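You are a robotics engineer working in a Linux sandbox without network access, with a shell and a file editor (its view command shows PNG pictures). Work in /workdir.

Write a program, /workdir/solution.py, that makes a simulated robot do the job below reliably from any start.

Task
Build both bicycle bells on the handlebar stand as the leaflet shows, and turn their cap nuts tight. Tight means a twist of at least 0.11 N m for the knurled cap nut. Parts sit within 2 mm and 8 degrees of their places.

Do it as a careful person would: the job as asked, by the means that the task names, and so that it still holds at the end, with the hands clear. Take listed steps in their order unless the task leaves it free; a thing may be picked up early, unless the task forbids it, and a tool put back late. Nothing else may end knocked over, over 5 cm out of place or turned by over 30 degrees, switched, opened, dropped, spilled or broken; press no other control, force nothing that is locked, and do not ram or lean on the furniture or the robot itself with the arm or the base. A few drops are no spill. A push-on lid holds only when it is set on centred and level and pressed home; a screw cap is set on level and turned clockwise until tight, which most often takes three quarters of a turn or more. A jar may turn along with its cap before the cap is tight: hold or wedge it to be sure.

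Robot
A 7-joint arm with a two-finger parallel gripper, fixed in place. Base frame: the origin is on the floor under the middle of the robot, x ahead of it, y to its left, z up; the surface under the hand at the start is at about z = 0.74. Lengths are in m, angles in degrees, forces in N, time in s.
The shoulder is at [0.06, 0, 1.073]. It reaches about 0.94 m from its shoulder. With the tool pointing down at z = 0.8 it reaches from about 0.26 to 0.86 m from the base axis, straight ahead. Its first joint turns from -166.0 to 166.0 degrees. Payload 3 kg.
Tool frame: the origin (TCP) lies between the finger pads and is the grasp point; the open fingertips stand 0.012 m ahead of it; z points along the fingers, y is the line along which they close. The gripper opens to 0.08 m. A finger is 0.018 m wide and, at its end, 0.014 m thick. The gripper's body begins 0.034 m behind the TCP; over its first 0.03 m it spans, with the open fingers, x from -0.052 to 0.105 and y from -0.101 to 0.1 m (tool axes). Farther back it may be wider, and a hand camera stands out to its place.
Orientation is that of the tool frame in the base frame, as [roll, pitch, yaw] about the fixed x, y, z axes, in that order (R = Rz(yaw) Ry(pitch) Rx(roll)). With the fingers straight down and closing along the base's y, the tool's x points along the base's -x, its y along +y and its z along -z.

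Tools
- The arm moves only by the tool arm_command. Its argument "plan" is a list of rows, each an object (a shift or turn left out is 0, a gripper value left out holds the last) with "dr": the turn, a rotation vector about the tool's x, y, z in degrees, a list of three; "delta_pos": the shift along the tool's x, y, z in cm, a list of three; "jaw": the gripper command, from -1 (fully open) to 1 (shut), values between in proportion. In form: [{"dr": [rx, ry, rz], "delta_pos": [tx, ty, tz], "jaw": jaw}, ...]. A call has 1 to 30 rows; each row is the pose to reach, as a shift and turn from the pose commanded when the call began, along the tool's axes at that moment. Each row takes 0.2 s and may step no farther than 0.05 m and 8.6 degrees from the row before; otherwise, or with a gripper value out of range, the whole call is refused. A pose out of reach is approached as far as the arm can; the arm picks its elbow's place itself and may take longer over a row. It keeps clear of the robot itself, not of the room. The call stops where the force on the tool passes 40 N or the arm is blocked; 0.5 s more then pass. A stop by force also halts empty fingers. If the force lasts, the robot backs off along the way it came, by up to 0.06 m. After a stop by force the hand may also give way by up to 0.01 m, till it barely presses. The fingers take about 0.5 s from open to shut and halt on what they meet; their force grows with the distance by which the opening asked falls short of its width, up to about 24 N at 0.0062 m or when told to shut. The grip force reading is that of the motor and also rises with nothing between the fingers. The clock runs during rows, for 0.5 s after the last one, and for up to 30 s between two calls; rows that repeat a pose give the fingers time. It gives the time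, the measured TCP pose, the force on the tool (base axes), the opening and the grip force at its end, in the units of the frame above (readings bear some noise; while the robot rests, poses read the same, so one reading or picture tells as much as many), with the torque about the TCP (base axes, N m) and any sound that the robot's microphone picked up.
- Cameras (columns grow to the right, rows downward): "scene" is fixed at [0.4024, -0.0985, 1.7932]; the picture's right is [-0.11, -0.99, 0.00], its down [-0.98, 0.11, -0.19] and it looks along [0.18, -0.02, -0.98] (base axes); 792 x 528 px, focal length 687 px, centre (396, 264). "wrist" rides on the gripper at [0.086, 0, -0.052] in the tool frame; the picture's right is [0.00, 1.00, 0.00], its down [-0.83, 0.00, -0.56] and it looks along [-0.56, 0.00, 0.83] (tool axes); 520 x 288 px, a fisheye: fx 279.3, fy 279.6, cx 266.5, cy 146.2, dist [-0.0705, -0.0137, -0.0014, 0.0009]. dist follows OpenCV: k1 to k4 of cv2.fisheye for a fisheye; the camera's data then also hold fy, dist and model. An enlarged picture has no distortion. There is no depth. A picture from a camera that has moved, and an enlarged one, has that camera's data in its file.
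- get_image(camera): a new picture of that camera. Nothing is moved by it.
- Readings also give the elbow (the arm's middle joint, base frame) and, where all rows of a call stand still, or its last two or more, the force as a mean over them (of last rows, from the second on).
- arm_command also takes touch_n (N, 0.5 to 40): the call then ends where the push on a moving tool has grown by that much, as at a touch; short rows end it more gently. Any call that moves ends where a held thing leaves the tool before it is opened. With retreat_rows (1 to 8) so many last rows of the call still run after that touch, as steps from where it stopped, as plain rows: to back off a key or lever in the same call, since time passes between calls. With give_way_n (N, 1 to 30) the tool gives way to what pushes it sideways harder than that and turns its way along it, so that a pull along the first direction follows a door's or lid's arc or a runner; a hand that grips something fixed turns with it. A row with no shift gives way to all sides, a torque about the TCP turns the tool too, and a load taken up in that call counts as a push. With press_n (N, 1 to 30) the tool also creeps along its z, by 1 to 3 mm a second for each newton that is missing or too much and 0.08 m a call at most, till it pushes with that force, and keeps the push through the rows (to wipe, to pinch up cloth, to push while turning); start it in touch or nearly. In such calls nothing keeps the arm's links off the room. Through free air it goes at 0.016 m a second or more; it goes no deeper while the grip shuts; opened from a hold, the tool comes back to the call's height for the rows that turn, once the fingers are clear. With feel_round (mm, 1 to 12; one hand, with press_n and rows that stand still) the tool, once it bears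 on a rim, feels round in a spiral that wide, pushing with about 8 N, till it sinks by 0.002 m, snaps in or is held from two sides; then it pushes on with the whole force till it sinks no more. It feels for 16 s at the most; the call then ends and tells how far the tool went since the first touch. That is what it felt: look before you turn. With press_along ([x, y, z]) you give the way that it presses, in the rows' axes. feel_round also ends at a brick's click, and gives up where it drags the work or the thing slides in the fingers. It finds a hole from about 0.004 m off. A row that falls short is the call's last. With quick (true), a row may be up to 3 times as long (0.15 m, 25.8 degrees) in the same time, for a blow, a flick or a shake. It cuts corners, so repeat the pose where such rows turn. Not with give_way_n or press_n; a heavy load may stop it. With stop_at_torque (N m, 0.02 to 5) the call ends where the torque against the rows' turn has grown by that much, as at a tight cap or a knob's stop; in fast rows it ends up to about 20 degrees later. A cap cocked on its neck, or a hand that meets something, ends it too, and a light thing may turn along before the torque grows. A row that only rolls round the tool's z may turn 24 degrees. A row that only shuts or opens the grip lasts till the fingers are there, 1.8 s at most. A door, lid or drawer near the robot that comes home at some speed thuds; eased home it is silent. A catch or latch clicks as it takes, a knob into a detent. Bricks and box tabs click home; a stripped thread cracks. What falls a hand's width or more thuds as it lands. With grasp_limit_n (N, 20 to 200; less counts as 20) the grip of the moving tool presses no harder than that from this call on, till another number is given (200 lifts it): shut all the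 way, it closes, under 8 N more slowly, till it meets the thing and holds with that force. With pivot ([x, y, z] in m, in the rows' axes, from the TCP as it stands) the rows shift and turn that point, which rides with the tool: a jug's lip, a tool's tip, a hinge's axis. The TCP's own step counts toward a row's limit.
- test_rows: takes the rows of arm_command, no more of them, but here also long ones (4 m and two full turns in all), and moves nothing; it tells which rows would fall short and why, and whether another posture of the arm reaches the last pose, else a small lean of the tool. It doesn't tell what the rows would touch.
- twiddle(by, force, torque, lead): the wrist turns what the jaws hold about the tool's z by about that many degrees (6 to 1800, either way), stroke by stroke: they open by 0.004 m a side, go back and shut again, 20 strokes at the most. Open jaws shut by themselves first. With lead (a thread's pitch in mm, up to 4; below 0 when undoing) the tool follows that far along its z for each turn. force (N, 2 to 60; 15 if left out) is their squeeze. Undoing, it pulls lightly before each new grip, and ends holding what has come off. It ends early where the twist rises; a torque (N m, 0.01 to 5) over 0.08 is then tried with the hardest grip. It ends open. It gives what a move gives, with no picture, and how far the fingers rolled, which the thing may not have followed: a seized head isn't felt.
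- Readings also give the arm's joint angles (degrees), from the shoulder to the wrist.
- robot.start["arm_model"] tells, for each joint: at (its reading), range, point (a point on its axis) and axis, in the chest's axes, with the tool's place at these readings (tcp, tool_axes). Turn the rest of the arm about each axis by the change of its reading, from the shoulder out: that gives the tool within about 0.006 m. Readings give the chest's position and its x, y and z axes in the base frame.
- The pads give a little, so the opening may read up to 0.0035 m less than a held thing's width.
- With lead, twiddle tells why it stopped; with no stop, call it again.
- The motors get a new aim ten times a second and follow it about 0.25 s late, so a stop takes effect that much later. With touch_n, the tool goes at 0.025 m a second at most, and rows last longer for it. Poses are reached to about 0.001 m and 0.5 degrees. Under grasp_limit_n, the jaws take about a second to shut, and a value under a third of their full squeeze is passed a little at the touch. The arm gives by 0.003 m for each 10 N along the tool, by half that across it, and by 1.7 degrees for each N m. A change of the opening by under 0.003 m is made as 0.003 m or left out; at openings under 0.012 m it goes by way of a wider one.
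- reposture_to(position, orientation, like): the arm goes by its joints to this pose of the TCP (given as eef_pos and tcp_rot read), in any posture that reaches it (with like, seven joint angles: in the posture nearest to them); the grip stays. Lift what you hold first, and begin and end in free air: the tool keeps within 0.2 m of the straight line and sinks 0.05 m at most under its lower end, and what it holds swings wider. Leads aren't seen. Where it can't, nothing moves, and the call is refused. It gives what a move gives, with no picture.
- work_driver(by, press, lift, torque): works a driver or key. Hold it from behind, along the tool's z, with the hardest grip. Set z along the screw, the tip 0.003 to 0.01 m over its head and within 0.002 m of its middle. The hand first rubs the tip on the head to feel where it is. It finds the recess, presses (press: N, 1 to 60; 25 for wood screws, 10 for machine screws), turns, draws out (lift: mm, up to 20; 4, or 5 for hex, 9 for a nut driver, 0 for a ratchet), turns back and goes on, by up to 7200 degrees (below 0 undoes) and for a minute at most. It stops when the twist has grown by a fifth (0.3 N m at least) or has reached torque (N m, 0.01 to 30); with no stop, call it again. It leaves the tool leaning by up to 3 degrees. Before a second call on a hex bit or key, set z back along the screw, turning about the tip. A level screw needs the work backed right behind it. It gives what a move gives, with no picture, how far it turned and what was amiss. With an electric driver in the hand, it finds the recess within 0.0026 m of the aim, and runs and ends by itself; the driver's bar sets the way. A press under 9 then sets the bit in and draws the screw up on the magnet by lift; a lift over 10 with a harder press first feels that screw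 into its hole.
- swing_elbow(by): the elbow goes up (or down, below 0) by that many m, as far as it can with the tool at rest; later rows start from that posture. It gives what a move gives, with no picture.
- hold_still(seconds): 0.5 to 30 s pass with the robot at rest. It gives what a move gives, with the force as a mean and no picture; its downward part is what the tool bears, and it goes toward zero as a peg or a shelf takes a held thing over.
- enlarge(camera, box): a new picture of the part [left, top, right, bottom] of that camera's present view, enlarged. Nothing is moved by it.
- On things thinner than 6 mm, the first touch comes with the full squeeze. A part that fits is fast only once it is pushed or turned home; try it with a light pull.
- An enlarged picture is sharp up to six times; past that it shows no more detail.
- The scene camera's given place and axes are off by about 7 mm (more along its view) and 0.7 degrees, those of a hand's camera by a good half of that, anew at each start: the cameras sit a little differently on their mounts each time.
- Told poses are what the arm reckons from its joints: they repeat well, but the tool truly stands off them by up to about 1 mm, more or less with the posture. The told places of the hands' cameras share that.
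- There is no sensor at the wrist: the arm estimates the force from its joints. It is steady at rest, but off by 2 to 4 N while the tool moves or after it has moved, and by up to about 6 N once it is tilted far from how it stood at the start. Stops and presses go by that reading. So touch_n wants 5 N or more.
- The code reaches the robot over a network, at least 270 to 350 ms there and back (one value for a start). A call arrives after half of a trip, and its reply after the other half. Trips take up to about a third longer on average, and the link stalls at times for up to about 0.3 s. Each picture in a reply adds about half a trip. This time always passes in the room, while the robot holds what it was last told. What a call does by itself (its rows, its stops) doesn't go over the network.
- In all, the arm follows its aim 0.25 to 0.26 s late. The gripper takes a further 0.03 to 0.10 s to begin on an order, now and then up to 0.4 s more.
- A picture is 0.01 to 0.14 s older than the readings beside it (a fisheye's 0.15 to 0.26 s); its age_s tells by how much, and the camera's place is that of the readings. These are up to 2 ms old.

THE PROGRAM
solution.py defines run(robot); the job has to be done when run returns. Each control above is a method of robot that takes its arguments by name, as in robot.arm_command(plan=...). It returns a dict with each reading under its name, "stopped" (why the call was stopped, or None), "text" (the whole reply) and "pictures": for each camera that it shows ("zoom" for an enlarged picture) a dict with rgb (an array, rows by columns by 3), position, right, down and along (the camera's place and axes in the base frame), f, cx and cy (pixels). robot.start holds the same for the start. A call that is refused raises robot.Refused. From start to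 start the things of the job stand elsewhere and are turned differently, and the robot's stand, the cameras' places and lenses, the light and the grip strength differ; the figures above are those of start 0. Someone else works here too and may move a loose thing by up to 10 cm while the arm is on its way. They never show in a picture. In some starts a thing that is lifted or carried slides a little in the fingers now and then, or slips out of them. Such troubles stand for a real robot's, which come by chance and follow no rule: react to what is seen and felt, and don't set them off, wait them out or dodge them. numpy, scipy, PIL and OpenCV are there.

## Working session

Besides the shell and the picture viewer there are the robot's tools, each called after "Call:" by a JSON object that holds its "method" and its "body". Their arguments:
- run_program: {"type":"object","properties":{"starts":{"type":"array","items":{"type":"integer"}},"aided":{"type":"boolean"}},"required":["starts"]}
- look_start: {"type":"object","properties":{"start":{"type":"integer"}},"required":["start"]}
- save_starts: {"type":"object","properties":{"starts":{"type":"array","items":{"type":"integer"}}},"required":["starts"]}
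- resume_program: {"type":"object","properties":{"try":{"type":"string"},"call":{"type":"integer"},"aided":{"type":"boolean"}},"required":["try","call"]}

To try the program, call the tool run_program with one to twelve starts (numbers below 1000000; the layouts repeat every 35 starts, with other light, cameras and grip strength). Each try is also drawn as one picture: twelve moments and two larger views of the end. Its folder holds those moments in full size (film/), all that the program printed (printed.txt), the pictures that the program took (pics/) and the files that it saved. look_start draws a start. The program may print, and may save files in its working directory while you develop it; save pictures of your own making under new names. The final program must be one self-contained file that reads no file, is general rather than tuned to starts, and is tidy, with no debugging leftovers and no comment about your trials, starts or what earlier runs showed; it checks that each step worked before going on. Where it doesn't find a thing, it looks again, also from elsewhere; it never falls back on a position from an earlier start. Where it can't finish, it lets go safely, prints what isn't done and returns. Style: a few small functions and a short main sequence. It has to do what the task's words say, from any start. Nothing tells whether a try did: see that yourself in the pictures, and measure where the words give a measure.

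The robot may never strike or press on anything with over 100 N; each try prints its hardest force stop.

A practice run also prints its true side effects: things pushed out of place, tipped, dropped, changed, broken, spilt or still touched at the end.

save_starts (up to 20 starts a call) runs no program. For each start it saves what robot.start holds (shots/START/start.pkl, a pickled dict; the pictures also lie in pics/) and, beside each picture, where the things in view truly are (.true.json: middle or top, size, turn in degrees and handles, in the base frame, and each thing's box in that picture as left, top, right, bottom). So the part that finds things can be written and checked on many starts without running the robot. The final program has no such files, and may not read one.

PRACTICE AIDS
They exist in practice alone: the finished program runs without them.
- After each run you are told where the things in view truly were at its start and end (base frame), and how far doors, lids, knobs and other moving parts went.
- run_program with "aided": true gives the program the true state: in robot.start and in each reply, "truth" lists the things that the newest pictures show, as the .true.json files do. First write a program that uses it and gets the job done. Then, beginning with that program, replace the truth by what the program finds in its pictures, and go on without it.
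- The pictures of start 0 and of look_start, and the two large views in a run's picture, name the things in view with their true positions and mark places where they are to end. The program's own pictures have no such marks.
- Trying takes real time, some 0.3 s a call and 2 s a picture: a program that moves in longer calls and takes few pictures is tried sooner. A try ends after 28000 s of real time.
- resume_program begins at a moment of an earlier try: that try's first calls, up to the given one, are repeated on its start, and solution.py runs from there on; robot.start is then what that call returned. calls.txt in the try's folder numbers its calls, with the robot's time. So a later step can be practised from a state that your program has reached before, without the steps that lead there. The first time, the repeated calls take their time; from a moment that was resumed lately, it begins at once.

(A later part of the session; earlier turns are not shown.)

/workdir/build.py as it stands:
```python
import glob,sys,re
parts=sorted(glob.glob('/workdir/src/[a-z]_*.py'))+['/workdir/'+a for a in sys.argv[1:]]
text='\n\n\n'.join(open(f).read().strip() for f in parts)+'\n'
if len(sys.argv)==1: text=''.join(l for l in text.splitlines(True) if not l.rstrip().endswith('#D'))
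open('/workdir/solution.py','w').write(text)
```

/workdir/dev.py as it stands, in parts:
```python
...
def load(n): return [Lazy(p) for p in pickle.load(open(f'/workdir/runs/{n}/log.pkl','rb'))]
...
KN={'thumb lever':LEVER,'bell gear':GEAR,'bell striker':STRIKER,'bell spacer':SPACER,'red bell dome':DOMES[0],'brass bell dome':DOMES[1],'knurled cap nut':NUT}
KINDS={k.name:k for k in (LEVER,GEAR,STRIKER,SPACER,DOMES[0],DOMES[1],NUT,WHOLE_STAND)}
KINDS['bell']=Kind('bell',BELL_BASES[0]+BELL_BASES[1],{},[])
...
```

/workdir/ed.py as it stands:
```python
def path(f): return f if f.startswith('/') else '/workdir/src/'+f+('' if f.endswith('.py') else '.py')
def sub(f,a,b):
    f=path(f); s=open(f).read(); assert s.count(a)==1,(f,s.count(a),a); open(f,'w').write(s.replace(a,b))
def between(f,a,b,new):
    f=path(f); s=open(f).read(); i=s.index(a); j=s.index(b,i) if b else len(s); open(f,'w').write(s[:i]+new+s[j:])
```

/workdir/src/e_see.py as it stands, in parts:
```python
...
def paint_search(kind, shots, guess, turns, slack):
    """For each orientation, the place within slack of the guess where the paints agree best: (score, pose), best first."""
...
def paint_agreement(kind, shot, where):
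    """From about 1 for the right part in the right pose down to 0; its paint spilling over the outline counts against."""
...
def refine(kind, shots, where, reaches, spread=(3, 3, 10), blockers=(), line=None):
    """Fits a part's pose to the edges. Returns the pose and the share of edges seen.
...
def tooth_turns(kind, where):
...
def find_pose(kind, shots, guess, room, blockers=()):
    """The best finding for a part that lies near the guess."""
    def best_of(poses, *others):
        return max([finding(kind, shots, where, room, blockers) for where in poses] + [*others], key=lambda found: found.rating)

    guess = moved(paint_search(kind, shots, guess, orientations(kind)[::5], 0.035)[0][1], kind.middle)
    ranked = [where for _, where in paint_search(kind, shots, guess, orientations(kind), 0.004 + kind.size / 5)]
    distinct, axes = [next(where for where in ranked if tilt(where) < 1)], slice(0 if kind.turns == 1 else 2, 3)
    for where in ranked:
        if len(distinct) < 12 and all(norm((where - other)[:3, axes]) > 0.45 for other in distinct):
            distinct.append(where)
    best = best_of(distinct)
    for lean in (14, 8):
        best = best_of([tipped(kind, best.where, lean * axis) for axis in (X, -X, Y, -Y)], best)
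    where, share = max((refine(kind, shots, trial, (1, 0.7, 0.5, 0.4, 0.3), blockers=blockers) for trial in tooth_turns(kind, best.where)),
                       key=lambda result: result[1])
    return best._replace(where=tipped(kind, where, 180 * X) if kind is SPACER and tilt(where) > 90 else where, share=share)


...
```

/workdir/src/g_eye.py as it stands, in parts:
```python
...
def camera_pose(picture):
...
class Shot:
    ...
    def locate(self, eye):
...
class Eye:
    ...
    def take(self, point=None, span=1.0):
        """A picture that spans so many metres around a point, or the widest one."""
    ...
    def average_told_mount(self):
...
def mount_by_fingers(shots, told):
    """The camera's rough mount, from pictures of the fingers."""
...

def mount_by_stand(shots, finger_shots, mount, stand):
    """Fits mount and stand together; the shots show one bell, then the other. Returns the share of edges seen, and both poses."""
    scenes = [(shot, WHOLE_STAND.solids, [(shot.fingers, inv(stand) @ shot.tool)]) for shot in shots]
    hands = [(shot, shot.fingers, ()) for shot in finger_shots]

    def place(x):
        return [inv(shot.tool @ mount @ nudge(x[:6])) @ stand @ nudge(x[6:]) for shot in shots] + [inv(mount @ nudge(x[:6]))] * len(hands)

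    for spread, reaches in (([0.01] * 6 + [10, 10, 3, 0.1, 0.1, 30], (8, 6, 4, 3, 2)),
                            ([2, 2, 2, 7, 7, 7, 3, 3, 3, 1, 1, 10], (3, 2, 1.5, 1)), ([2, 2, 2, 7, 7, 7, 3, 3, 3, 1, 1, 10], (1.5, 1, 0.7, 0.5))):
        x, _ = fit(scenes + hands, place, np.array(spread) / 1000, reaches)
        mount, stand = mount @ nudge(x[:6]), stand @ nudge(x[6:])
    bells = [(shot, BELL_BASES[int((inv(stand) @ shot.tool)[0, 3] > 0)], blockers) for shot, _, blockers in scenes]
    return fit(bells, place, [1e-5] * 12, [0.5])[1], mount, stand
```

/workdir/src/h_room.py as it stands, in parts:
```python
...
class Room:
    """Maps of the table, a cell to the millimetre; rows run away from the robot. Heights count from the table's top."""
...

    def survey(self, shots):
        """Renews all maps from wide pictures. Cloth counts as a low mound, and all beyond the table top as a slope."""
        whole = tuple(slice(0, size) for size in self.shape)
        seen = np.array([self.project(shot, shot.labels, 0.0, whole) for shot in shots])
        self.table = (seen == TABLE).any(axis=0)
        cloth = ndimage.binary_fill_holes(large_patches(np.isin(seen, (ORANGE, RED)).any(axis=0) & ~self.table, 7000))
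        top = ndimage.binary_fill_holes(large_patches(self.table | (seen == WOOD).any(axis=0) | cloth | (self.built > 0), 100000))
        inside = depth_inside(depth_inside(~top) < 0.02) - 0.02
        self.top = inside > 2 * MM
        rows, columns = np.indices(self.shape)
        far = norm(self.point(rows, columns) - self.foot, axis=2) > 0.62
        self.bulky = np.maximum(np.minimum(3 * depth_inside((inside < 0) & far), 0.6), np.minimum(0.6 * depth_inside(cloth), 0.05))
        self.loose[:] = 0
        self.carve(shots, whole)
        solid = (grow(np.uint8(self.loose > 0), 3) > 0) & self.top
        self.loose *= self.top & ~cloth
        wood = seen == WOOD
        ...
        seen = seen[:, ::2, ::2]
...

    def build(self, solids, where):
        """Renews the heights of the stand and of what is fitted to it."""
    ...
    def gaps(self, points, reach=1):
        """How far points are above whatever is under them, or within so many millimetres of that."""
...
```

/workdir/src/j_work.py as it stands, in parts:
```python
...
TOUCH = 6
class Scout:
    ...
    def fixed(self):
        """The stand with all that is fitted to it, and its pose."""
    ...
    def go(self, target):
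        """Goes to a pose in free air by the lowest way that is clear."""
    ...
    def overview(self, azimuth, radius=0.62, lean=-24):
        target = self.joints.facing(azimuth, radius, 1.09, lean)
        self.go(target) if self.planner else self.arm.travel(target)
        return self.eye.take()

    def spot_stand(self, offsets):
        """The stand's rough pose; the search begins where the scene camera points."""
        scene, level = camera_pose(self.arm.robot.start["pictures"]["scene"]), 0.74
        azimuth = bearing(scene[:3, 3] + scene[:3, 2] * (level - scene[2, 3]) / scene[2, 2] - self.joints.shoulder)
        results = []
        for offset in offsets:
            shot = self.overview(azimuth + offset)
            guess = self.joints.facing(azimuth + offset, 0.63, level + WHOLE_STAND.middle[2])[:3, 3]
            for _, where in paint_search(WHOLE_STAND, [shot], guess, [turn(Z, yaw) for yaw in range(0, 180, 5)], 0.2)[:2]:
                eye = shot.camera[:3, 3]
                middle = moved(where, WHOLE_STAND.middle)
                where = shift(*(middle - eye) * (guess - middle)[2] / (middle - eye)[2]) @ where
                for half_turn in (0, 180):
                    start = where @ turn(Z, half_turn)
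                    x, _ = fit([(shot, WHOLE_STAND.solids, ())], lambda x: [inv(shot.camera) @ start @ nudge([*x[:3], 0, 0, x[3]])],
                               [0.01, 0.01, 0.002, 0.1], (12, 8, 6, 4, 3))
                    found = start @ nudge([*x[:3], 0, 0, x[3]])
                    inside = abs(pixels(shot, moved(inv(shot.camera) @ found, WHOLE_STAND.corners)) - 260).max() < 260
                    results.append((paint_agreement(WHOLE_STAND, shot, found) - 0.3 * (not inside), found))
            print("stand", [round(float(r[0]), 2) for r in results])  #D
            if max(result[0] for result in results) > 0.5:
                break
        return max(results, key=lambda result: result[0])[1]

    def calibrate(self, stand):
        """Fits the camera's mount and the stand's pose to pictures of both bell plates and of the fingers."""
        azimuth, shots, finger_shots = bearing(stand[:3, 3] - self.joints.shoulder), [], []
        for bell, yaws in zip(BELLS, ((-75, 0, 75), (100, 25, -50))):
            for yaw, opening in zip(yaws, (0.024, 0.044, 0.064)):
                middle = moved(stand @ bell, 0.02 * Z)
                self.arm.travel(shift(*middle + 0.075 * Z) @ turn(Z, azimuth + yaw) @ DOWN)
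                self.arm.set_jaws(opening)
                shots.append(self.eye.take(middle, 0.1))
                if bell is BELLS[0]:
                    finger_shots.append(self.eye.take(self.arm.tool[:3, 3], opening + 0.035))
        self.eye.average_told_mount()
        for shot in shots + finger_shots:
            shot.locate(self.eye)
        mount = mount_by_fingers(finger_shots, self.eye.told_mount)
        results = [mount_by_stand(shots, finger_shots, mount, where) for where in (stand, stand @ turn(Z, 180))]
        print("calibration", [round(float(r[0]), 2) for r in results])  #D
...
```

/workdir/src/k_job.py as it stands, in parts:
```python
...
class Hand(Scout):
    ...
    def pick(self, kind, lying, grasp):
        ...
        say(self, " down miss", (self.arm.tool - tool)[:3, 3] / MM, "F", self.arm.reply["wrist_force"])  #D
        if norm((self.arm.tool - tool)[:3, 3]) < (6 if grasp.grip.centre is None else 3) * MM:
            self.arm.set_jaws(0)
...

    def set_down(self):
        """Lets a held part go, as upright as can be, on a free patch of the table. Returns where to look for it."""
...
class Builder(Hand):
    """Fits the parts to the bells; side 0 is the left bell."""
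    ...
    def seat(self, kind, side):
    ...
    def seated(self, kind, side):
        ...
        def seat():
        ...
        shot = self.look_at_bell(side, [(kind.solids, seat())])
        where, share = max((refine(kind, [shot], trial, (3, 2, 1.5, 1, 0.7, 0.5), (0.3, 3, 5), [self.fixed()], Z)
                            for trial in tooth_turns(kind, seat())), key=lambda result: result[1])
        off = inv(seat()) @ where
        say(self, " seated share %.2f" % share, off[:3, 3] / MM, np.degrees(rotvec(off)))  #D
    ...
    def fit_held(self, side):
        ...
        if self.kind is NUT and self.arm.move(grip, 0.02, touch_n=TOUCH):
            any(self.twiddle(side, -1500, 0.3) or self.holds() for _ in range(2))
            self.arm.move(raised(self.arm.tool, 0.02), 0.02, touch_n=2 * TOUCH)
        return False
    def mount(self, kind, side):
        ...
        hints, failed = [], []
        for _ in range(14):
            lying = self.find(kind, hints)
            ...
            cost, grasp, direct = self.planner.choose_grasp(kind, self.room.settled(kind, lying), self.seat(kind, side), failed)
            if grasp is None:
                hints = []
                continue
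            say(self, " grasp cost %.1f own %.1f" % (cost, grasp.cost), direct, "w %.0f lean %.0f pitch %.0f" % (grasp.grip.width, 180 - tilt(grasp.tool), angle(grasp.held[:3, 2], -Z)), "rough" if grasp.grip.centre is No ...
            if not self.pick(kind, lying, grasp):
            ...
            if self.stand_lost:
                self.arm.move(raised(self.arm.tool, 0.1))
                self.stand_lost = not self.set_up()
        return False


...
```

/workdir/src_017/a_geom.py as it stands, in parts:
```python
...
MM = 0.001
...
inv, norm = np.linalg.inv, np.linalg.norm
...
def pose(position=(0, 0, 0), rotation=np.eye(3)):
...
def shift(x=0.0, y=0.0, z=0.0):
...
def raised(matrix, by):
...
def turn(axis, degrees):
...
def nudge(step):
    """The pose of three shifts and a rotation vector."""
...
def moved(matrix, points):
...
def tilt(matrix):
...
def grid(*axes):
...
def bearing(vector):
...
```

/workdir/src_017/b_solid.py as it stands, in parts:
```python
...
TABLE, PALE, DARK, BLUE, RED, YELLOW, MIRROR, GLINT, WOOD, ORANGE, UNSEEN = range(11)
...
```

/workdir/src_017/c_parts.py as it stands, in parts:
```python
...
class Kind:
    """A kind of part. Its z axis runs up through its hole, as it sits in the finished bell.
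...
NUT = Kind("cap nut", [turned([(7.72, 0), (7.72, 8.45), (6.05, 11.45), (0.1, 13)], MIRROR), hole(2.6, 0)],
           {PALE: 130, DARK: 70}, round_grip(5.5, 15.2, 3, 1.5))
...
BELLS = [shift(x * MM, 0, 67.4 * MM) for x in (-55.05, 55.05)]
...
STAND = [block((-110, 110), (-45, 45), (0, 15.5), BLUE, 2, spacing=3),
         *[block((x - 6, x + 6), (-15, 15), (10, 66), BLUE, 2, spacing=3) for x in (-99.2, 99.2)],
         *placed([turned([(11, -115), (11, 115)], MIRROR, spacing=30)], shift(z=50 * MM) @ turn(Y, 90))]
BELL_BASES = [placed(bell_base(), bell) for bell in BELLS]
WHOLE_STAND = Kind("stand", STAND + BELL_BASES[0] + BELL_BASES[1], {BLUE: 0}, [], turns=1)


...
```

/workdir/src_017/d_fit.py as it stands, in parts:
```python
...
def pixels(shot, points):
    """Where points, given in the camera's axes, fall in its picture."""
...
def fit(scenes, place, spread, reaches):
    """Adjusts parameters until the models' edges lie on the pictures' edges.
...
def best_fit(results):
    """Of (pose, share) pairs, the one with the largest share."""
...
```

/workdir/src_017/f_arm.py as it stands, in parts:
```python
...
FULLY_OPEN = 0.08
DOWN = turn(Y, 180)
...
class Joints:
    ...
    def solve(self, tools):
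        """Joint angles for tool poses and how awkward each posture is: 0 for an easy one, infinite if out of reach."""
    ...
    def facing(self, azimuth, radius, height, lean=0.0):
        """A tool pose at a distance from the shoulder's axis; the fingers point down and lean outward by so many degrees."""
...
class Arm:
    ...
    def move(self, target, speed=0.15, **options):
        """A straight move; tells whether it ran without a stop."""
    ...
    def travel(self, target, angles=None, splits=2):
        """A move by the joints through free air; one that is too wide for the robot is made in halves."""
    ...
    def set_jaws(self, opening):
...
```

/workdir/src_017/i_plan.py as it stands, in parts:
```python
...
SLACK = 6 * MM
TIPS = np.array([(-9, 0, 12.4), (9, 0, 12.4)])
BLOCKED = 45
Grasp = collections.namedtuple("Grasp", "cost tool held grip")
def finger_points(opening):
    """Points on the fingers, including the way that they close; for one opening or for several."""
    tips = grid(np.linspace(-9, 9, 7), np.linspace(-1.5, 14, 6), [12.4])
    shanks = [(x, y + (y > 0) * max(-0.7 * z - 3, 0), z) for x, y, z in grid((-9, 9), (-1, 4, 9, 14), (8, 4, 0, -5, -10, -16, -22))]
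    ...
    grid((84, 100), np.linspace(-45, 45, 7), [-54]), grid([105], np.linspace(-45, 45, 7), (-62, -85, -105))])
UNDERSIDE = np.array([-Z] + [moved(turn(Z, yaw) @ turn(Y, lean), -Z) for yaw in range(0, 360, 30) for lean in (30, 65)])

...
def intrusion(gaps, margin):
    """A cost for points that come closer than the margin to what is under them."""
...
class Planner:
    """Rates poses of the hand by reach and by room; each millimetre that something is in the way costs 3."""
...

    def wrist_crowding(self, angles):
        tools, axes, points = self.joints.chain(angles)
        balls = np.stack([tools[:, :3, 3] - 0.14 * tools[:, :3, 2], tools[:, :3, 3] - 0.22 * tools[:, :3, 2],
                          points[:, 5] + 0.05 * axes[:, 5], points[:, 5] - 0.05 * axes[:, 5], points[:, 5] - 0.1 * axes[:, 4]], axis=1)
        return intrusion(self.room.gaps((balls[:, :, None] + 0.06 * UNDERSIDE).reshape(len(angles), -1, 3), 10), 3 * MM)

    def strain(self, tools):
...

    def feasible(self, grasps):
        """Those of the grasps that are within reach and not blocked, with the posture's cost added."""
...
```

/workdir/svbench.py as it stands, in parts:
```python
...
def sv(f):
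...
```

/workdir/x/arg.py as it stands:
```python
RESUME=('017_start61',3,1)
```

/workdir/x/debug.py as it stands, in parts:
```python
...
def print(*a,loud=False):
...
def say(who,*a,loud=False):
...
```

```bash
cd /workdir && export OMP_NUM_THREADS=1 OPENBLAS_NUM_THREADS=1 && cat src/a_geom.py | sed -n 1,80p && python - <<'E'
from ed import *
sub('i_plan',"""    def feasible(self, grasps):""",'''    def drag(self, kind, lying):
        """How to pull a part out of a tight place under the shut fingertips: their pose on top of it, and the way."""
        points, found = moved(lying, kind.surface), []
        middle, base = moved(lying, kind.middle), points[:, 2].min()
        for yaw, lean, x, y in grid(range(0, 360, 15), range(-24, 37, 12), range(-9, 10, 3), (-8, 0, 8)):
            tool = shift(*middle) @ turn(Z, yaw) @ DOWN @ turn(Y, lean) @ shift(x * MM, y * MM, -0.1)
            local = moved(inv(tool), points)
            under = (abs(local[:, :2]) < (8 * MM, 13 * MM)).all(axis=1)
            if under.any():
                first = np.flatnonzero(under)[local[under, 2].argmin()]
                tool = tool @ shift(z=local[first, 2] - 12.4 * MM)
                found.append(Grasp(norm((points[first] - middle)[:2]) * 10 / kind.size + abs(lean) / 24, tool, None, None))
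        crowding = self.crowding(np.array([touch.tool for touch in found]), 0.0)
        found = self.feasible(sorted((touch._replace(cost=touch.cost + extra) for touch, extra in zip(found, crowding)), key=lambda touch: touch.cost)[:300])
        best = min(found, key=lambda touch: touch.cost, default=None)
        if best is None:
            return None, None
        ways = np.array([moved(turn(Z, yaw), 0.045 * X) for yaw in range(0, 360, 15)])
        steps, around = np.linspace(0.2, 1, 9)[:, None] * ways[:, None], grid((-1, 0, 1), (-1, 0, 1), [0]) * 0.025
        cost = intrusion(self.room.gaps((steps[:, :, None] + points[::7] * (1, 1, 0) + base * Z).reshape(len(ways), -1, 3)), -2 * MM) / 3
        ends = np.array([shift(*way) @ best.tool for way in ways])
        cost += self.strain(ends) + self.crowding(ends, 0.0) + (self.room.gaps((middle + ways)[:, None] + around, 10) < 0).sum(axis=1)
        print("  drag", best.cost, 180 - tilt(best.tool), cost.min(), ways[cost.argmin()])  #D
        return best.tool, ways[cost.argmin()]

    def feasible(self, grasps):''')
sub('k_job',"""    def set_down(self):""",'''    def drag(self, kind, lying):
        """Presses lightly on a part that can't be taken and pulls it into the open. Returns where to look for it."""
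        tool, way = self.planner.drag(kind, lying)
        spot = moved(lying, kind.middle)
        self.arm.set_jaws(0)
        if tool is not None and self.go(raised(tool, 0.03)):
            self.arm.move(raised(tool, -2 * MM), 0.018, touch_n=TOUCH)
            say(self, " drag miss", (self.arm.tool - tool)[:3, 3] / MM, "F", self.arm.reply["wrist_force"])  #D
            if norm((self.arm.tool - tool)[:3, 3]) < 4 * MM:
                self.arm.move(shift(*way) @ self.arm.tool, 0.02, press_n=TOUCH, press_along=list(-self.arm.tool[2, :3]))
                say(self, " dragged", (self.arm.tool - tool)[:3, 3] / MM, "F", self.arm.reply["wrist_force"])  #D
                spot = spot + 0.7 * way
            self.arm.move(raised(self.arm.tool, 0.03), 0.05)
        self.arm.set_jaws(FULLY_OPEN / 2)
        return [spot]

    def set_down(self):''')
sub('k_job',"""            if grasp is None:
                hints = []
                continue
""","""            if grasp is None or (grasp.cost > 12 and attempt % 3 == 0) or len(failed) > 2:
                hints, failed = self.drag(kind, lying), []
                continue
""")
sub('k_job',"for _ in range(14):","for attempt in range(14):")
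E
python build.py x/debug.py x/resume.py x/arg.py; sed -i 's/^c,g,d=.*/t=time.time(); print(b.planner.drag(GEAR,b.room.settled(GEAR,ly)),time.time()-t)/' t9.py; python t9.py
```

```text
"""Builds two bicycle bells on the handlebar stand.

The hand camera finds every part by fitting a model of it to pictures. A part that lies on its side or upside
down is first turned over on a free patch of the table; then it is set on its pin and looked at again.
Poses are 4 x 4 matrices in metres; the models are written in millimetres.
"""
import collections
import copy
import itertools

import cv2
import numpy as np
from scipy import ndimage
from scipy.spatial import ConvexHull
from scipy.spatial.transform import Rotation

MM = 0.001
X, Y, Z = np.eye(3)
inv, norm = np.linalg.inv, np.linalg.norm


# ---------------------------------------------------------------- poses

def pose(position=(0, 0, 0), rotation=np.eye(3)):
    matrix = np.eye(4)
    matrix[:3, :3], matrix[:3, 3] = rotation, position
    return matrix


def shift(x=0.0, y=0.0, z=0.0):
    return pose((x, y, z))


def raised(matrix, by):
    return shift(z=by) @ matrix


def turn(axis, degrees):
    return pose(rotation=cv2.Rodrigues(np.radians(degrees) * np.asarray(axis, float))[0])


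def nudge(step):
    """The pose of three shifts and a rotation vector."""
    return pose(step[:3], cv2.Rodrigues(np.array(step[3:6], float))[0])


def rotvec(matrix):
    return Rotation.from_matrix(matrix[:3, :3]).as_rotvec()


def moved(matrix, points):
    return np.asarray(points) @ matrix[:3, :3].T + matrix[:3, 3]


def angle(a, b):
    return np.degrees(np.arctan2(norm(np.cross(a, b)), np.dot(a, b)))


def swing(a, b):
    """The least turn that takes direction a to direction b."""
    axis = np.cross(a, b)
    return turn(axis / norm(axis) if norm(axis) > 1e-9 else X, angle(a, b))


def tilt(matrix):
    return angle(matrix[:3, 2], Z)


def grid(*axes):
    return np.array(list(itertools.product(*axes)), float)


def bearing(vector):
    return np.degrees(np.arctan2(vector[1], vector[0]))


[array([0.641, 0.624, 0.75 ])]
  drag 2.6836330299197533 24.0 0.0 [-0.045  0.     0.   ]
(array([[-0.882, -0.259,  0.393,  0.639],
       [-0.236,  0.966,  0.105,  0.619],
       [-0.407,  0.   , -0.914,  0.758],
       [ 0.   ,  0.   ,  0.   ,  1.   ]]), array([-0.045,  0.   ,  0.   ])) 0.397200345993042
```

Call:
{"method": "resume_program", "body": {"try": "017_start61", "call": 131}}

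```text
start 61: the program ran to its end; ended at 440 s after 74 calls; force stops 0; side effects: none; picture: runs/021_start61/film.png
truly, at the start (base frame, m): bell stand middle [0.61, 0.379, 0.791], turned -15.0 degrees; thumb lever middle [0.383, 0.657, 0.758], turned -138.0 degrees; bell gear middle [0.466, 0.508, 0.754], turned 17.0 degrees; bell striker middle [0.372, 0.421, 0.745], turned 179.0 degrees; bell spacer middle [0.281, 0.494, 0.744], turned -120.0 degrees; red bell dome middle [0.773, 0.263, 0.761], turned 165.0 degrees; thumb lever middle [0.498, 0.586, 0.758], turned -41.0 degrees; bell gear middle [0.57, 0.564, 0.745], turned -74.0 degrees; bell striker middle [0.448, 0.579, 0.755], turned -47.0 degrees; bell spacer middle [0.319, 0.638, 0.744], turned -8.0 degrees; brass bell dome middle [0.775, 0.125, 0.758], turned 42.0 degrees; knurled cap nut middle [0.863, 0.243, 0.756], turned -131.0 degrees; knurled cap nut middle [0.878, 0.198, 0.756], turned -28.0 degrees
truly, at the end (base frame, m): bell stand middle [0.61, 0.379, 0.791], turned -15.0 degrees; thumb lever middle [0.654, 0.344, 0.816], turned 41.0 degrees; bell gear middle [0.573, 0.395, 0.812], turned -138.0 degrees; bell striker middle [0.372, 0.421, 0.745], turned 179.0 degrees; bell spacer middle [0.281, 0.494, 0.744], turned -120.0 degrees; red bell dome middle [0.773, 0.263, 0.761], turned 165.0 degrees; thumb lever middle [0.548, 0.373, 0.816], turned 42.0 degrees; bell gear middle [0.679, 0.366, 0.812], turned 102.0 degrees; bell striker middle [0.448, 0.579, 0.755], turned -47.0 degrees; bell spacer middle [0.319, 0.638, 0.744], turned -8.0 degrees; brass bell dome middle [0.775, 0.125, 0.758], turned 42.0 degrees; knurled cap nut middle [0.863, 0.243,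 0.756], turned -131.0 degrees; knurled cap nut middle [0.878, 0.198, 0.756], turned -28.0 degrees; dome board middle [0.795, 0.221, 0.745], turned -50.0 degrees; bell leaflet middle [0.847, 0.553, 0.873], turned -51.0 degrees; bell works board middle [0.438, 0.58, 0.748], turned -45.0 degrees
gear 1 True
end t=440 cpu 22 shots 21
```

```bash
cd /workdir && cut -c1-150 runs/021_start61/trace.txt | grep -v "pre-grasp\|off \[" | head -50
```

```text
 318 #8 examine gear [0.641 0.624 0.75 ] share 0.46 agree 0.81 tilt 179 [0.646 0.629 0.744] R 3.9
  drag 2.6809923092704873 24.0 0.0 [-0.045  0.     0.   ]
 332 #8  drag miss [0.5 0.1 0.3] F [ 1.4 -0.3  4.4]
 336 #8  dragged [-43.9   0.2  -3.5] F [7.  0.2 7.3]
 346 #10 examine gear [0.615 0.629 0.744] share 0.44 agree 0.81 tilt 180 [0.639 0.631 0.743] R 4.0
 346 #10  grasp cost 25.8 own 4.9 False w 22 lean 48 pitch 132 rough
 368 #11  down miss [-0.   0.1  0.4] F [-0.1 -0.2  2.2]
 370 #11  gripped 17.8 F [ 0.1 -0.6  2.6]
 372 #12  in hand share 0.57 [-0.9 -0.1  1.4] [ 1.2 -0.9  2.2]
 388 #12  set down miss [ 0.9 -0.4  0.2] tilt 93
 400 #14 examine gear [0.581 0.249 0.753] share 0.52 agree 0.79 tilt 33 [0.572 0.232 0.745] R 3.9
 400 #14  grasp cost 0.8 own 0.7 True w 20 lean 33 pitch 0 [ 2.  0. 10.]
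 413 #15  down miss [ 0.   0.5 -0.5] F [ 1.2 -2.2  1.4]
 414 #15  gripped 18.7 F [ 1.3 -2.3  1.5]
 417 #16  in hand share 0.55 [ 0.2 -0.1  0.4] [ 0.5 -0.2 -0.7]
 417 #16  seating cost 0.1
 428 #17  in hand share 0.47 [-0.   0.2 -0.1] [-1.8 -0.8 -1.5]
 428 #18  bell share 0.52 [-0.4 -0.4  0.2]
 433 #18  insert miss [0.1 0.1 0.6] F [ 1.6 -0.4  2.2] True
 433 #19  in hand share 0.47 [-0.  -0.1  0.1] [0.9 0.7 0.6]
 437 #20  bell share 0.54 [ 0.1 -0.2 -0. ]
 437 #20  seated share 0.40 [ 0.  -0.1  0.4] [1.  0.3 8.5]
gear 1 True
end t=440 cpu 22 shots 21
```

```bash
cd /workdir && export OMP_NUM_THREADS=1 OPENBLAS_NUM_THREADS=1 && python - <<'E'
from ed import *
between('i_plan',"    def drag(self","    def feasible(",'''    def touches(self, kind, lying):
        """Poses in which the shut fingertips rest on top of a part."""
        points, middle, found = moved(lying, kind.surface), moved(lying, kind.middle), []
        for yaw, lean, x, y in grid(range(0, 360, 15), range(-24, 37, 12), range(-9, 10, 3), (-8, 0, 8)):
            tool = shift(*middle) @ turn(Z, yaw) @ DOWN @ turn(Y, lean) @ shift(x * MM, y * MM)
            local = moved(inv(tool), points)
            under = np.flatnonzero((abs(local[:, :2]) < (8 * MM, 13 * MM)).all(axis=1))
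            if len(under):
                first = under[local[under, 2].argmin()]
                cost = 10 * norm((points[first] - middle)[:2]) / kind.size + abs(lean) / 24
                found.append(Grasp(cost, tool @ shift(z=local[first, 2] - FINGERTIP * MM), None, None))
        crowding = self.crowding(np.array([touch.tool for touch in found]), 0.0)
        return self.feasible([touch._replace(cost=touch.cost + extra) for touch, extra in zip(found, crowding) if extra < 12])

    def way_out(self, kind, lying, tool):
        """The shift that takes a part, with the fingertips on it, most freely into the open."""
        ways, footprint = np.array([moved(turn(Z, yaw), 0.04 * X) for yaw in range(0, 360, 15)]), moved(lying, kind.corners[::5])
        footprint[:, 2] = footprint[:, 2].min()
        swept = np.hstack([footprint + share * ways[:, None] for share in np.linspace(0.2, 1, 9)])
        around = (moved(lying, kind.middle) + ways)[:, None] + grid((-1, 0, 1), (-1, 0, 1), [0]) * 0.025
        ends = np.array([shift(*way) @ tool for way in ways])
        return ways[np.argmin(intrusion(self.room.gaps(swept), -2 * MM) / 3 + (self.room.gaps(around, 10) < 0).sum(axis=1)
                              + self.strain(ends) + self.crowding(ends, 0.0))]

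''')
sub('i_plan',"TIPS = np.array([(-9, 0, 12.4), (9, 0, 12.4)])","FINGERTIP = 12.4\nTIPS = np.array([(-9, 0, FINGERTIP), (9, 0, FINGERTIP)])")
sub('i_plan',"np.linspace(-1.5, 14, 6), [12.4])","np.linspace(-1.5, 14, 6), [FINGERTIP])")
between('i_plan',"        balls = np.stack(","        return intrusion(self.room.gaps((balls",'''        balls = np.stack([*(tools[:, :3, 3] - back * tools[:, :3, 2] for back in (0.14, 0.22)),
                          *(points[:, 5] - back * axes[:, 4] + aside * axes[:, 5] for back, aside in WRIST)], axis=1)
''')
sub('i_plan',"UNDERSIDE = np.array(","WRIST = [(0, -0.05), (0, 0.02), (0, 0.075), (0.1, 0), (0.1, 0.055), (0.2, 0.02)]\nUNDERSIDE = np.array(")
sub('i_plan','''    def wrist_crowding(self, angles):
''','''    def wrist_crowding(self, angles):
        """The cost for wrist and forearm, which count as a few balls."""
''')
between('k_job',"    def drag(self","    def set_down(",'''    def drag(self, kind, lying):
        """Presses lightly on a part that can't be taken where it lies, and pulls it into the open."""
        tool = min(self.planner.touches(kind, lying), key=lambda touch: touch.cost, default=Grasp(0, None, None, None)).tool
        if tool is not None and self.go(raised(tool, 0.03)):
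            self.arm.set_jaws(0)
            self.arm.move(raised(tool, -2 * MM), 0.018, touch_n=TOUCH)
            say(self, " drag miss", (self.arm.tool - tool)[:3, 3] / MM, "F", self.arm.reply["wrist_force"])  #D
            if norm((self.arm.tool - tool)[:3, 3]) < 4 * MM:
                way = self.planner.way_out(kind, lying, tool)
                self.arm.move(shift(*way) @ self.arm.tool, 0.02, press_n=TOUCH, press_along=list(-self.arm.tool[2, :3]))
                say(self, " dragged", (self.arm.tool - tool)[:3, 3] / MM, "F", self.arm.reply["wrist_force"])  #D
            self.arm.move(raised(self.arm.tool, 0.03), 0.05)
            self.arm.set_jaws(FULLY_OPEN / 2)

''')
sub('k_job',"""            if grasp is None or (grasp.cost > 12 and attempt % 3 == 0) or len(failed) > 2:
                hints, failed = self.drag(kind, lying), []
                continue
""","""            if grasp is None or (grasp.cost > 12 and attempt % 3 == 0) or len(failed) > 2:
                self.drag(kind, lying)
                hints, failed = [moved(lying, kind.middle)], []
                continue
""")
E
grep -h "grasp cost" runs/01[4567]*/trace.txt | awk '{print int($7/2)*2}' | sort -n | uniq -c | tr '\n' ';'; grep -A4 -E "grasp cost [0-9.]+ own ([89]|[1-9][0-9])\." runs/01[567]*/trace.txt | grep "grasp cost\|gripped\|down miss" | cut -c1-140 | head -20
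sed -i 's/^t=time.time().*/t=time.time(); T=b.planner.touches(GEAR,ly); g=min(T,key=lambda g:g.cost); print(len(T),g.cost,tilt(g.tool),b.planner.way_out(GEAR,ly,g.tool),time.time()-t)/' t9.py; python t9.py
```

```text
    538 0;     35 2;      5 4;     11 6;      6 8;     14 10;      1 12;      2 14;      2 16;      2 20;      3 22;      2 24;      2 26;      3 28;      1 30;      2 34;      1 44;      1 48;runs/015_start0/trace.txt: 238 #36  grasp cost 27.1 own 8.4 False w 20 lean 48 pitch 132 [-7.  0. 11.]
runs/015_start0/trace.txt- 257 #37  down miss [-0.1  0.1  0.8] F [-0.5  1.   0.4]
runs/015_start0/trace.txt- 259 #37  gripped 18.1 F [-0.2  1.  -0.1]
runs/015_start21/trace.txt: 385 #57  grasp cost 20.5 own 13.1 False w 44 lean 35 pitch 32 [ 0.  0. 11.]
runs/015_start21/trace.txt- 400 #58  down miss [0.6 0.5 1.5] F [ 1.6 -1.   2. ]
runs/015_start21/trace.txt- 402 #58  gripped 42.8 F [ 1.2 -2.   2.1]
runs/015_start24/trace.txt: 312 #46  grasp cost 17.8 own 10.6 False w 44 lean 20 pitch 20 [-4.  0. 11.]
runs/015_start24/trace.txt- 330 #47  down miss [ 0.  -0.1 -0.2] F [-2.2  0.1 -3.1]
runs/015_start24/trace.txt- 332 #47  gripped 42.9 F [-2.2  0.2 -3.1]
runs/015_start25/trace.txt: 288 #46  grasp cost 10.4 own 9.9 True w 12 lean 11 pitch 12 [ 5.5  0.  10. ]
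runs/015_start25/trace.txt- 306 #47  down miss [-1.2  0.9  1.1] F [0.8 1.1 1.5]
runs/015_start25/trace.txt- 307 #47  gripped 12.0 F [0.4 0.6 2.8]
runs/015_start8/trace.txt:1082 #130  grasp cost 17.2 own 8.5 False w 15 lean 41 pitch 48 [ 0.  0. 11.]
runs/015_start8/trace.txt-1095 #131  down miss [-0.2  0.   1.6] F [ 3.1 -1.6  4.4]
runs/015_start8/trace.txt-1096 #131  gripped 14.1 F [ 1.3 -2.5  5.1]
runs/016_start49/trace.txt:1031 #125  grasp cost 37.5 own 11.5 False w 15 lean 30 pitch 152 [-7. -0. 10.]
runs/016_start49/trace.txt-1051 #126  down miss [-0.1  0.   0. ] F [ 0.8 -0.8  2. ]
runs/016_start49/trace.txt-1052 #126  gripped 14.3 F [ 0.7 -0.9  2.3]
runs/017_start48/trace.txt: 867 #119  grasp cost 53.1 own 34.4 False w 14 lean 48 pitch 103 rough
runs/017_start54/trace.txt: 248 #42  grasp cost 21.6 own 21.4 True w 20 lean 4 pitch 4 [ 7. -0. 11.]
[array([0.641, 0.624, 0.75 ])]
66 2.6836330299197533 156.0 [-0.028 -0.028  0.   ] 0.35898494720458984
```

```bash
cd /workdir && export OMP_NUM_THREADS=1 OPENBLAS_NUM_THREADS=1 && python - <<'E'
from ed import *
sub('k_job',"< (6 if grasp.grip.centre is None else 3) * MM:","< 3 * MM:")
sub('k_job',"(grasp.cost > 12 and attempt % 3 == 0) or len(failed) > 2:","len(failed) > (0 if grasp.cost > 8 else 2):")
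sub('k_job',"for attempt in range(14):","for _ in range(18):")
sub('j_work',"""        self.go(target) if self.planner else self.arm.travel(target)
""","""        (self.go if self.planner else self.arm.travel)(target)
""")
E
grep -n "key=lambda result" src/*.py | cut -c1-170; grep -n -A4 "def best_fit" src/d_fit.py; cat > t11.py <<'E'
"""wrist cost, old vs new model, at logged grasp postures"""
from svbench import *
def one(f):
    b,D=sv(f); n=f[3:-8]; L=load(n); out=[]
    for l in open(f'runs/{n}/trace.txt'):
        if 'down miss' in l:
            i=int(l.split('#')[1].split()[0]); T=raised(pose(*L[i]['tcp']),-.035); q,s=b.joints.solve(T); c=b.planner.wrist_crowding(q)[0]
            if c>0: out.append((n,i,round(c,1),round(180-tilt(T))))
    return out
with mp.Pool(2) as p:
    for o in p.map(one,sorted(glob.glob('sv/*_01[01].pkl'))): print(*o,end='')
E
python t11.py
```

```text
src/d_fit.py:70:    return max(results, key=lambda result: result[1])
src/e_see.py:200:                       key=lambda result: result[1])
src/j_work.py:67:        return max(results, key=lambda result: result[0])[1]
src/j_work.py:86:        share, self.eye.mount, self.stand = max(results, key=lambda result: result[0])
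src/k_job.py:112:            where, share = max((where, share), wide, key=lambda result: result[1])
src/k_job.py:186:                            for trial in tooth_turns(kind, seat())), key=lambda result: result[1])
68:def best_fit(results):
69-    """Of (pose, share) pairs, the one with the largest share."""
70-    return max(results, key=lambda result: result[1])
('016_start41', 26, np.float64(7.1), 42)
```

```bash
cd /workdir && export OMP_NUM_THREADS=1 OPENBLAS_NUM_THREADS=1 && python - <<'E'
from ed import *
sub('e_see',"""    where, share = max((refine(kind, shots, trial, (1, 0.7, 0.5, 0.4, 0.3), blockers=blockers) for trial in tooth_turns(kind, best.where)),
                       key=lambda result: result[1])
""","""    where, share = best_fit(refine(kind, shots, trial, (1, 0.7, 0.5, 0.4, 0.3), blockers=blockers) for trial in tooth_turns(kind, best.where))
""")
sub('k_job',"max((where, share), wide, key=lambda result: result[1])","best_fit([(where, share), wide])")
sub('k_job',"""        where, share = max((refine(kind, [shot], trial, (3, 2, 1.5, 1, 0.7, 0.5), (0.3, 3, 5), [self.fixed()], Z)
                            for trial in tooth_turns(kind, seat())), key=lambda result: result[1])
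""","""        where, share = best_fit(refine(kind, [shot], trial, (3, 2, 1.5, 1, 0.7, 0.5), (0.3, 3, 5), [self.fixed()], Z)
                                for trial in tooth_turns(kind, seat()))
""")
E
grep -n "seated share" runs/017_start65/trace.txt | tail -4; awk '$2>770 && $2<790' runs/017_start65/calls.txt | head -20; awk '$2>255 && $2<300' runs/017_start65/calls.txt | head -3
cat > x/hook1.py <<'E'
_seated=Builder.seated
def _s(self,kind,side):
    ok=_seated(self,kind,side)
    if kind is NUT and not hasattr(self,'_lied'):
        self._lied=1; self.stand_lost=True; print('LIE'); return False
    return ok
Builder.seated=_s
E
```

```text
144: 562 #88  seated share 0.75 [-0.2  0.4 -0.2] [2.5 1.8 1.2]
161: 627 #96  seated share 0.72 [0.  0.4 0.1] [ 2.9  1.1 -0.3]
182: 868 #104  seated share 0.63 [-0.   0.  -0.7] [ 0.8 -0.5  0.2]
202:1094 #112  seated share 0.69 [-0.   0.1 -0.6] [ 1.1 -0.9  0.5]
122 259.2 s arm_command
123 262.6 s reposture_to
124 263.0 s enlarge
```

```bash
cd /workdir && awk '$2>622 && $2<636' runs/017_start65/calls.txt; echo "RESUME=('017_start65',10,2)" > x/arg.py; python build.py x/debug.py x/resume.py x/hook1.py x/arg.py
```

```text
290 622.6 s arm_command
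291 622.9 s enlarge
292 625.0 s arm_command
293 626.6 s arm_command
294 627.0 s enlarge
295 629.7 s arm_command
296 632.0 s reposture_to
```

Call:
{"method": "resume_program", "body": {"try": "017_start65", "call": 293}}

```text
start 65: the program ran to its end; ended at 1142 s after 117 calls; force stops 1, the hardest at 40 N; side effects: none; picture: runs/022_start65/film.png
truly, at the start (base frame, m): bell stand middle [0.585, -0.005, 0.791], turned -129.0 degrees; thumb lever middle [0.688, 0.204, 0.758], turned -78.0 degrees; bell gear middle [0.471, 0.238, 0.744], turned 23.0 degrees; bell striker middle [0.514, 0.229, 0.745], turned 99.0 degrees; bell spacer middle [0.559, 0.191, 0.754], turned 123.0 degrees; red bell dome middle [0.689, -0.212, 0.761], turned -65.0 degrees; thumb lever middle [0.686, 0.341, 0.758], turned -3.0 degrees; bell gear middle [0.647, 0.222, 0.754], turned 77.0 degrees; bell striker middle [0.635, 0.332, 0.755], turned 87.0 degrees; bell spacer middle [0.597, 0.141, 0.744], turned 161.0 degrees; brass bell dome middle [0.582, -0.238, 0.761], turned -94.0 degrees; knurled cap nut middle [0.587, -0.317, 0.756], turned 157.0 degrees; knurled cap nut middle [0.678, -0.289, 0.756], turned -153.0 degrees; dome board middle [0.616, -0.245, 0.745], turned -96.0 degrees
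truly, at the end (base frame, m): bell stand middle [0.585, -0.005, 0.791], turned -129.0 degrees; thumb lever middle [0.535, -0.031, 0.816], turned -73.0 degrees; red bell dome middle [0.619, 0.038, 0.825], turned -109.0 degrees; thumb lever middle [0.604, 0.055, 0.816], turned -74.0 degrees; brass bell dome middle [0.55, -0.047, 0.825], turned -44.0 degrees; knurled cap nut middle [0.619, 0.038, 0.846], turned 127.0 degrees; knurled cap nut middle [0.678, -0.289, 0.756], turned -153.0 degrees; dome board middle [0.616, -0.245, 0.745], turned -96.0 degrees; bell works board middle [0.62, 0.251, 0.748], turned -90.0 degrees; bell leaflet middle [0.933, -0.051, 0.873], turned -96.0 degrees
Traceback (most recent call last):
  File "solution.py", line 1601, in run
    try: _run(robot)
         ~~~~^^^^^^^
  File "solution.py", line 1624, in _run
    for job in todo: print(job[0].name,job[1],b.mount(*job),loud=True)
                                              ~~~~~~~^^^^^^
  File "solution.py", line 1507, in mount
    lying = self.find(kind, hints)
  File "solution.py", line 1286, in find
    where = self.examine(kind, guess)
  File "solution.py", line 1254, in examine
    for view in self.planner.viewpoints(guess, kind.size, self.eye.mount, self.arm.tool) if self.go(view)]
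                ^^^^^^^^^^^^^^^^^^^^^^^
AttributeError: 'NoneType' object has no attribute 'viewpoints'

end t=1141 cpu 43 shots 42
```

```bash
cd /workdir && cut -c1-170 runs/022_start65/trace.txt | grep -v "pre-grasp\|off \[\|seating\|down miss" | head -70
```

```text
 663 #8 examine cap nut [ 0.589 -0.319  0.749] share 0.62 agree 0.79 tilt 0 [ 0.587 -0.317  0.755] R 4.0
 663 #8  grasp cost 0.7 own 0.6 True w 15 lean 0 pitch 0 [ 0. -0.  9.]
 681 #9  gripped 14.0 F [ 0.3 -1.2  2.2]
 683 #10  in hand share 0.70 [-0.1  0.  -0.2] [ 0.1 -0.7  0.3]
 693 #11  in hand share 0.70 [-0.1  0.   0. ] [-0.   0.1  0.5]
 693 #12  bell share 0.51 [-0.4  0.9 -0.1]
 698 #12  insert miss [-0.  -0.1  0.2] F [-0.8 -1.2  1.4] True
 698 #13  in hand share 0.76 [-0.1 -0.   0.1] [ 0.  -0.1  0.2]
 726 #13  twiddle 400 0.13 400.0 None z 46.3
 788 #13  twiddle 1300 0.13 1000.0 None z 40.7
 855 #13  twiddle 1300 0.13 804.0 None z 41.5
  STOP t=868 the twist at the wrist rose to the torque asked for
 868 #13  twiddle 600 0.13 2.0 the twist at the wrist rose to the torque asked for z 42.9
 888 #13  twiddle 200 0.2 200.0 None z 43.2
 892 #14  bell share 0.44 [-0.4 -0.2  0.3]
 892 #14  seated share 0.62 [-0.1 -0.  -0.9] [ 0.1 -1.1  0.1]
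LIE
 958 #14  twiddle -1500 0.3 -790.0 None z 45.3
1030 #14  twiddle -1500 0.3 -900.0 None z 47.3
stand [-0.01, 0.04, 0.38, 0.37]
stand [-0.01, 0.04, 0.38, 0.37, 0.02, 0.01, 0.01, 0.0]
stand [-0.01, 0.04, 0.38, 0.37, 0.02, 0.01, 0.01, 0.0, 0.07, 0.08, 0.03, -0.05]
stand [-0.01, 0.04, 0.38, 0.37, 0.02, 0.01, 0.01, 0.0, 0.07, 0.08, 0.03, -0.05, -0.32, -0.22, -0.28, -0.16]
stand [-0.01, 0.04, 0.38, 0.37, 0.02, 0.01, 0.01, 0.0, 0.07, 0.08, 0.03, -0.05, -0.32, -0.22, -0.28, -0.16, -0.33, -0.4, -0.31, -0.4]
calibration [0.08, 0.07]
stand [0.04, 0.12, 0.05, 0.08]
stand [0.04, 0.12, 0.05, 0.08, -0.04, 0.04, 0.18, 0.22]
stand [0.04, 0.12, 0.05, 0.08, -0.04, 0.04, 0.18, 0.22, 0.05, 0.01, 0.07, 0.04]
stand [0.04, 0.12, 0.05, 0.08, -0.04, 0.04, 0.18, 0.22, 0.05, 0.01, 0.07, 0.04, -0.3, -0.33, -0.13, -0.13]
calibration [0.15, 0.08]
Traceback (most recent call last):
  File "solution.py", line 1601, in run
    try: _run(robot)
         ~~~~^^^^^^^
  File "solution.py", line 1624, in _run
    for job in todo: print(job[0].name,job[1],b.mount(*job),loud=True)
                                              ~~~~~~~^^^^^^
  File "solution.py", line 1507, in mount
    lying = self.find(kind, hints)
  File "solution.py", line 1286, in find
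    where = self.examine(kind, guess)
  File "solution.py", line 1254, in examine
    for view in self.planner.viewpoints(guess, kind.size, self.eye.mount, self.arm.tool) if self.go(view)]
                ^^^^^^^^^^^^^^^^^^^^^^^
AttributeError: 'NoneType' object has no attribute 'viewpoints'

end t=1141 cpu 43 shots 42
```

```bash
cd /workdir && export OMP_NUM_THREADS=1 OPENBLAS_NUM_THREADS=1 && python - <<'E'
from ed import *
between('j_work',"    def spot_stand(self","    def survey(self",'''    def spot_stand(self, offsets):
        """The stand's rough pose; the search begins where the scene camera points."""
        scene, level = camera_pose(self.arm.robot.start["pictures"]["scene"]), 0.74
        azimuth = bearing(scene[:3, 3] + scene[:3, 2] * (level - scene[2, 3]) / scene[2, 2] - self.joints.shoulder)
        model, results = Kind("stand", self.fixed()[0], {BLUE: 0}, [], turns=1), []
        for offset in offsets:
            shot = self.overview(azimuth + offset)
            guess = self.joints.facing(azimuth + offset, 0.63, level + model.middle[2])[:3, 3]
            for _, where in paint_search(model, [shot], guess, [turn(Z, yaw) for yaw in range(0, 180, 5)], 0.2)[:2]:
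                middle = moved(where, model.middle)
                sight = middle - shot.camera[:3, 3]
                where = shift(*sight * (guess - middle)[2] / sight[2]) @ where
                results += [stand_finding(model, shot, where @ turn(Z, half_turn)) for half_turn in (0, 180)]
            print("stand", [round(float(r[1]), 2) for r in results])  #D
            if best_fit(results)[1] > 0.5:
                break
        return best_fit(results)[0]

    def calibrate(self, stand):
        """Fits the camera's mount and the stand's pose to pictures of both bells and of the fingers; tells whether that worked."""
        azimuth, shots, finger_shots = bearing(stand[:3, 3] - self.joints.shoulder), [], []
        for bell, yaws in zip(BELLS, ((-75, 0, 75), (100, 25, -50))):
            for yaw, opening in zip(yaws, (0.024, 0.044, 0.064)):
                middle = moved(stand @ bell, 0.02 * Z)
                self.arm.travel(shift(*middle + 0.075 * Z) @ turn(Z, azimuth + yaw) @ DOWN)
                self.arm.set_jaws(opening)
                shots.append(self.eye.take(middle, 0.1))
                if bell is BELLS[0]:
                    finger_shots.append(self.eye.take(self.arm.tool[:3, 3], opening + 0.035))
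        self.arm.move(raised(self.arm.tool, 0.06))
        self.eye.average_told_mount()
        for shot in shots + finger_shots:
            shot.locate(self.eye)
        mount = mount_by_fingers(finger_shots, self.eye.told_mount)
        results = [mount_by_stand(self.bells, shots, finger_shots, mount, where) for where in (stand, stand @ turn(Z, 180))]
        print("calibration", [round(float(r[1]), 2) for r in results])  #D
        poses, share = best_fit(results)
        if share > 0.43:
            self.eye.mount, self.stand = poses
        return share > 0.43

    def set_up(self):
        """Finds the stand and maps the table around it."""
        if not any(self.calibrate(self.spot_stand(offsets)) for offsets in ((0, -16, 16, -32, 32), (8, -8, 24, -24))):
            return False
        self.planner, azimuth = None, bearing(self.stand[:3, 3] - self.joints.shoulder)
        self.room = Room(shift(*self.joints.shoulder[:2], self.stand[2, 3]) @ turn(Z, azimuth))
        self.room.build(*self.fixed())
        self.survey()
        self.planner = Planner(self.joints, self.room)
        return True

''')
between('g_eye',"def mount_by_stand(",None,'''def stand_finding(model, shot, where):
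    """Fits the upright stand to a wide picture. Returns its pose, and how well its paints agree."""
    def moved_by(x):
        return where @ nudge([*x[:3], 0, 0, x[3]])

    x, _ = fit([(shot, model.solids, ())], lambda x: [inv(shot.camera) @ moved_by(x)], [0.01, 0.01, 0.002, 0.1], (12, 8, 6, 4, 3))
    cut_off = abs(pixels(shot, moved(inv(shot.camera) @ moved_by(x), model.corners)) - shot.centre).max() > len(shot.labels) / 2
    return moved_by(x), paint_agreement(model, shot, moved_by(x)) - 0.3 * cut_off


def mount_by_stand(bells, shots, finger_shots, mount, stand):
    """Fits mount and stand together to pictures of one bell each. Returns both poses, and the share of edges seen."""
    scenes = [(shot, STAND + bells[0].solids + bells[1].solids, [(shot.fingers, inv(stand) @ shot.tool)]) for shot in shots]
    hands = [(shot, shot.fingers, ()) for shot in finger_shots]

    def place(x):
        return [inv(shot.tool @ mount @ nudge(x[:6])) @ stand @ nudge(x[6:]) for shot in shots] + [inv(mount @ nudge(x[:6]))] * len(hands)

    rough, fine = [0.01] * 6 + [10, 10, 3, 0.1, 0.1, 30], [2, 2, 2, 7, 7, 7, 3, 3, 3, 1, 1, 10]
    for spread, reaches in ((rough, (8, 6, 4, 3, 2)), (fine, (3, 2, 1.5, 1)), (fine, (1.5, 1, 0.7, 0.5))):
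        x, _ = fit(scenes + hands, place, np.array(spread) / 1000, reaches)
        mount, stand = mount @ nudge(x[:6]), stand @ nudge(x[6:])
    own = [(shot, bells[int((inv(stand) @ shot.tool)[0, 3] > 0)].solids, blockers) for shot, _, blockers in scenes]
    return (mount, stand), fit(own, place, [1e-5] * 12, [0.5])[1]
''')
sub('c_parts','''WHOLE_STAND = Kind("stand", STAND + BELL_BASES[0] + BELL_BASES[1], {BLUE: 0}, [], turns=1)
''','')
sub('k_job',"for _ in range(2))\n            self.arm.move(raised(self.arm.tool, 0.02)","for _ in range(5))\n            self.arm.move(raised(self.arm.tool, 0.02)")
sub('k_job',"""                self.arm.move(raised(self.arm.tool, 0.1))
                self.stand_lost = not self.set_up()
""","""                self.arm.move(raised(self.arm.tool, 0.1))
                self.stand_lost = False
                self.set_up()
""")
sub('/workdir/dev.py',"KINDS={k.name","WHOLE_STAND=Kind('stand',STAND+BELL_BASES[0]+BELL_BASES[1],{BLUE:0},[],turns=1)\nKINDS={k.name")
E
python - <<'E'
from dev import *
L=load('017_start61'); print([(L[i]['cx'],L[i]['cy'],L[i]['rgb'].shape) for i in (0,1,10)])
E
python build.py x/debug.py x/resume.py x/hook1.py x/arg.py; python lint.py
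```

```text
[(259.8, 259.8, (520, 520, 3)), (261.8, 255.4, (520, 520, 3)), (259.8, 259.8, (520, 520, 3))]
undefined set()
unused ['__getattr__']
long [721, 1570, 1576, 1596, 1612] lines 1643
```

Call:
{"method": "resume_program", "body": {"try": "017_start65", "call": 293}}

```text
start 65: the program ran to its end; ended at 2074 s after 442 calls; force stops 0; side effects: none; picture: runs/023_start65/film.png
truly, at the start (base frame, m): bell stand middle [0.585, -0.005, 0.791], turned -129.0 degrees; thumb lever middle [0.688, 0.204, 0.758], turned -78.0 degrees; bell gear middle [0.471, 0.238, 0.744], turned 23.0 degrees; bell striker middle [0.514, 0.229, 0.745], turned 99.0 degrees; bell spacer middle [0.559, 0.191, 0.754], turned 123.0 degrees; red bell dome middle [0.689, -0.212, 0.761], turned -65.0 degrees; thumb lever middle [0.686, 0.341, 0.758], turned -3.0 degrees; bell gear middle [0.647, 0.222, 0.754], turned 77.0 degrees; bell striker middle [0.635, 0.332, 0.755], turned 87.0 degrees; bell spacer middle [0.597, 0.141, 0.744], turned 161.0 degrees; brass bell dome middle [0.582, -0.238, 0.761], turned -94.0 degrees; knurled cap nut middle [0.587, -0.317, 0.756], turned 157.0 degrees; knurled cap nut middle [0.678, -0.289, 0.756], turned -153.0 degrees; dome board middle [0.616, -0.245, 0.745], turned -96.0 degrees
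truly, at the end (base frame, m): bell stand middle [0.585, -0.005, 0.791], turned -129.0 degrees; thumb lever middle [0.535, -0.031, 0.816], turned -73.0 degrees; red bell dome middle [0.619, 0.038, 0.825], turned -104.0 degrees; thumb lever middle [0.604, 0.055, 0.816], turned -74.0 degrees; brass bell dome middle [0.55, -0.047, 0.825], turned -46.0 degrees; knurled cap nut middle [0.447, -0.335, 0.746], turned -53.0 degrees; knurled cap nut middle [0.55, -0.047, 0.842], turned 164.0 degrees; dome board middle [0.616, -0.245, 0.745], turned -96.0 degrees; bell leaflet middle [0.893, -0.036, 0.873], turned -95.0 degrees; bell works board middle [0.62, 0.251, 0.748], turned -90.0 degrees
cap nut 0 False
cap nut 1 True
end t=2074 cpu 165 shots 126
```

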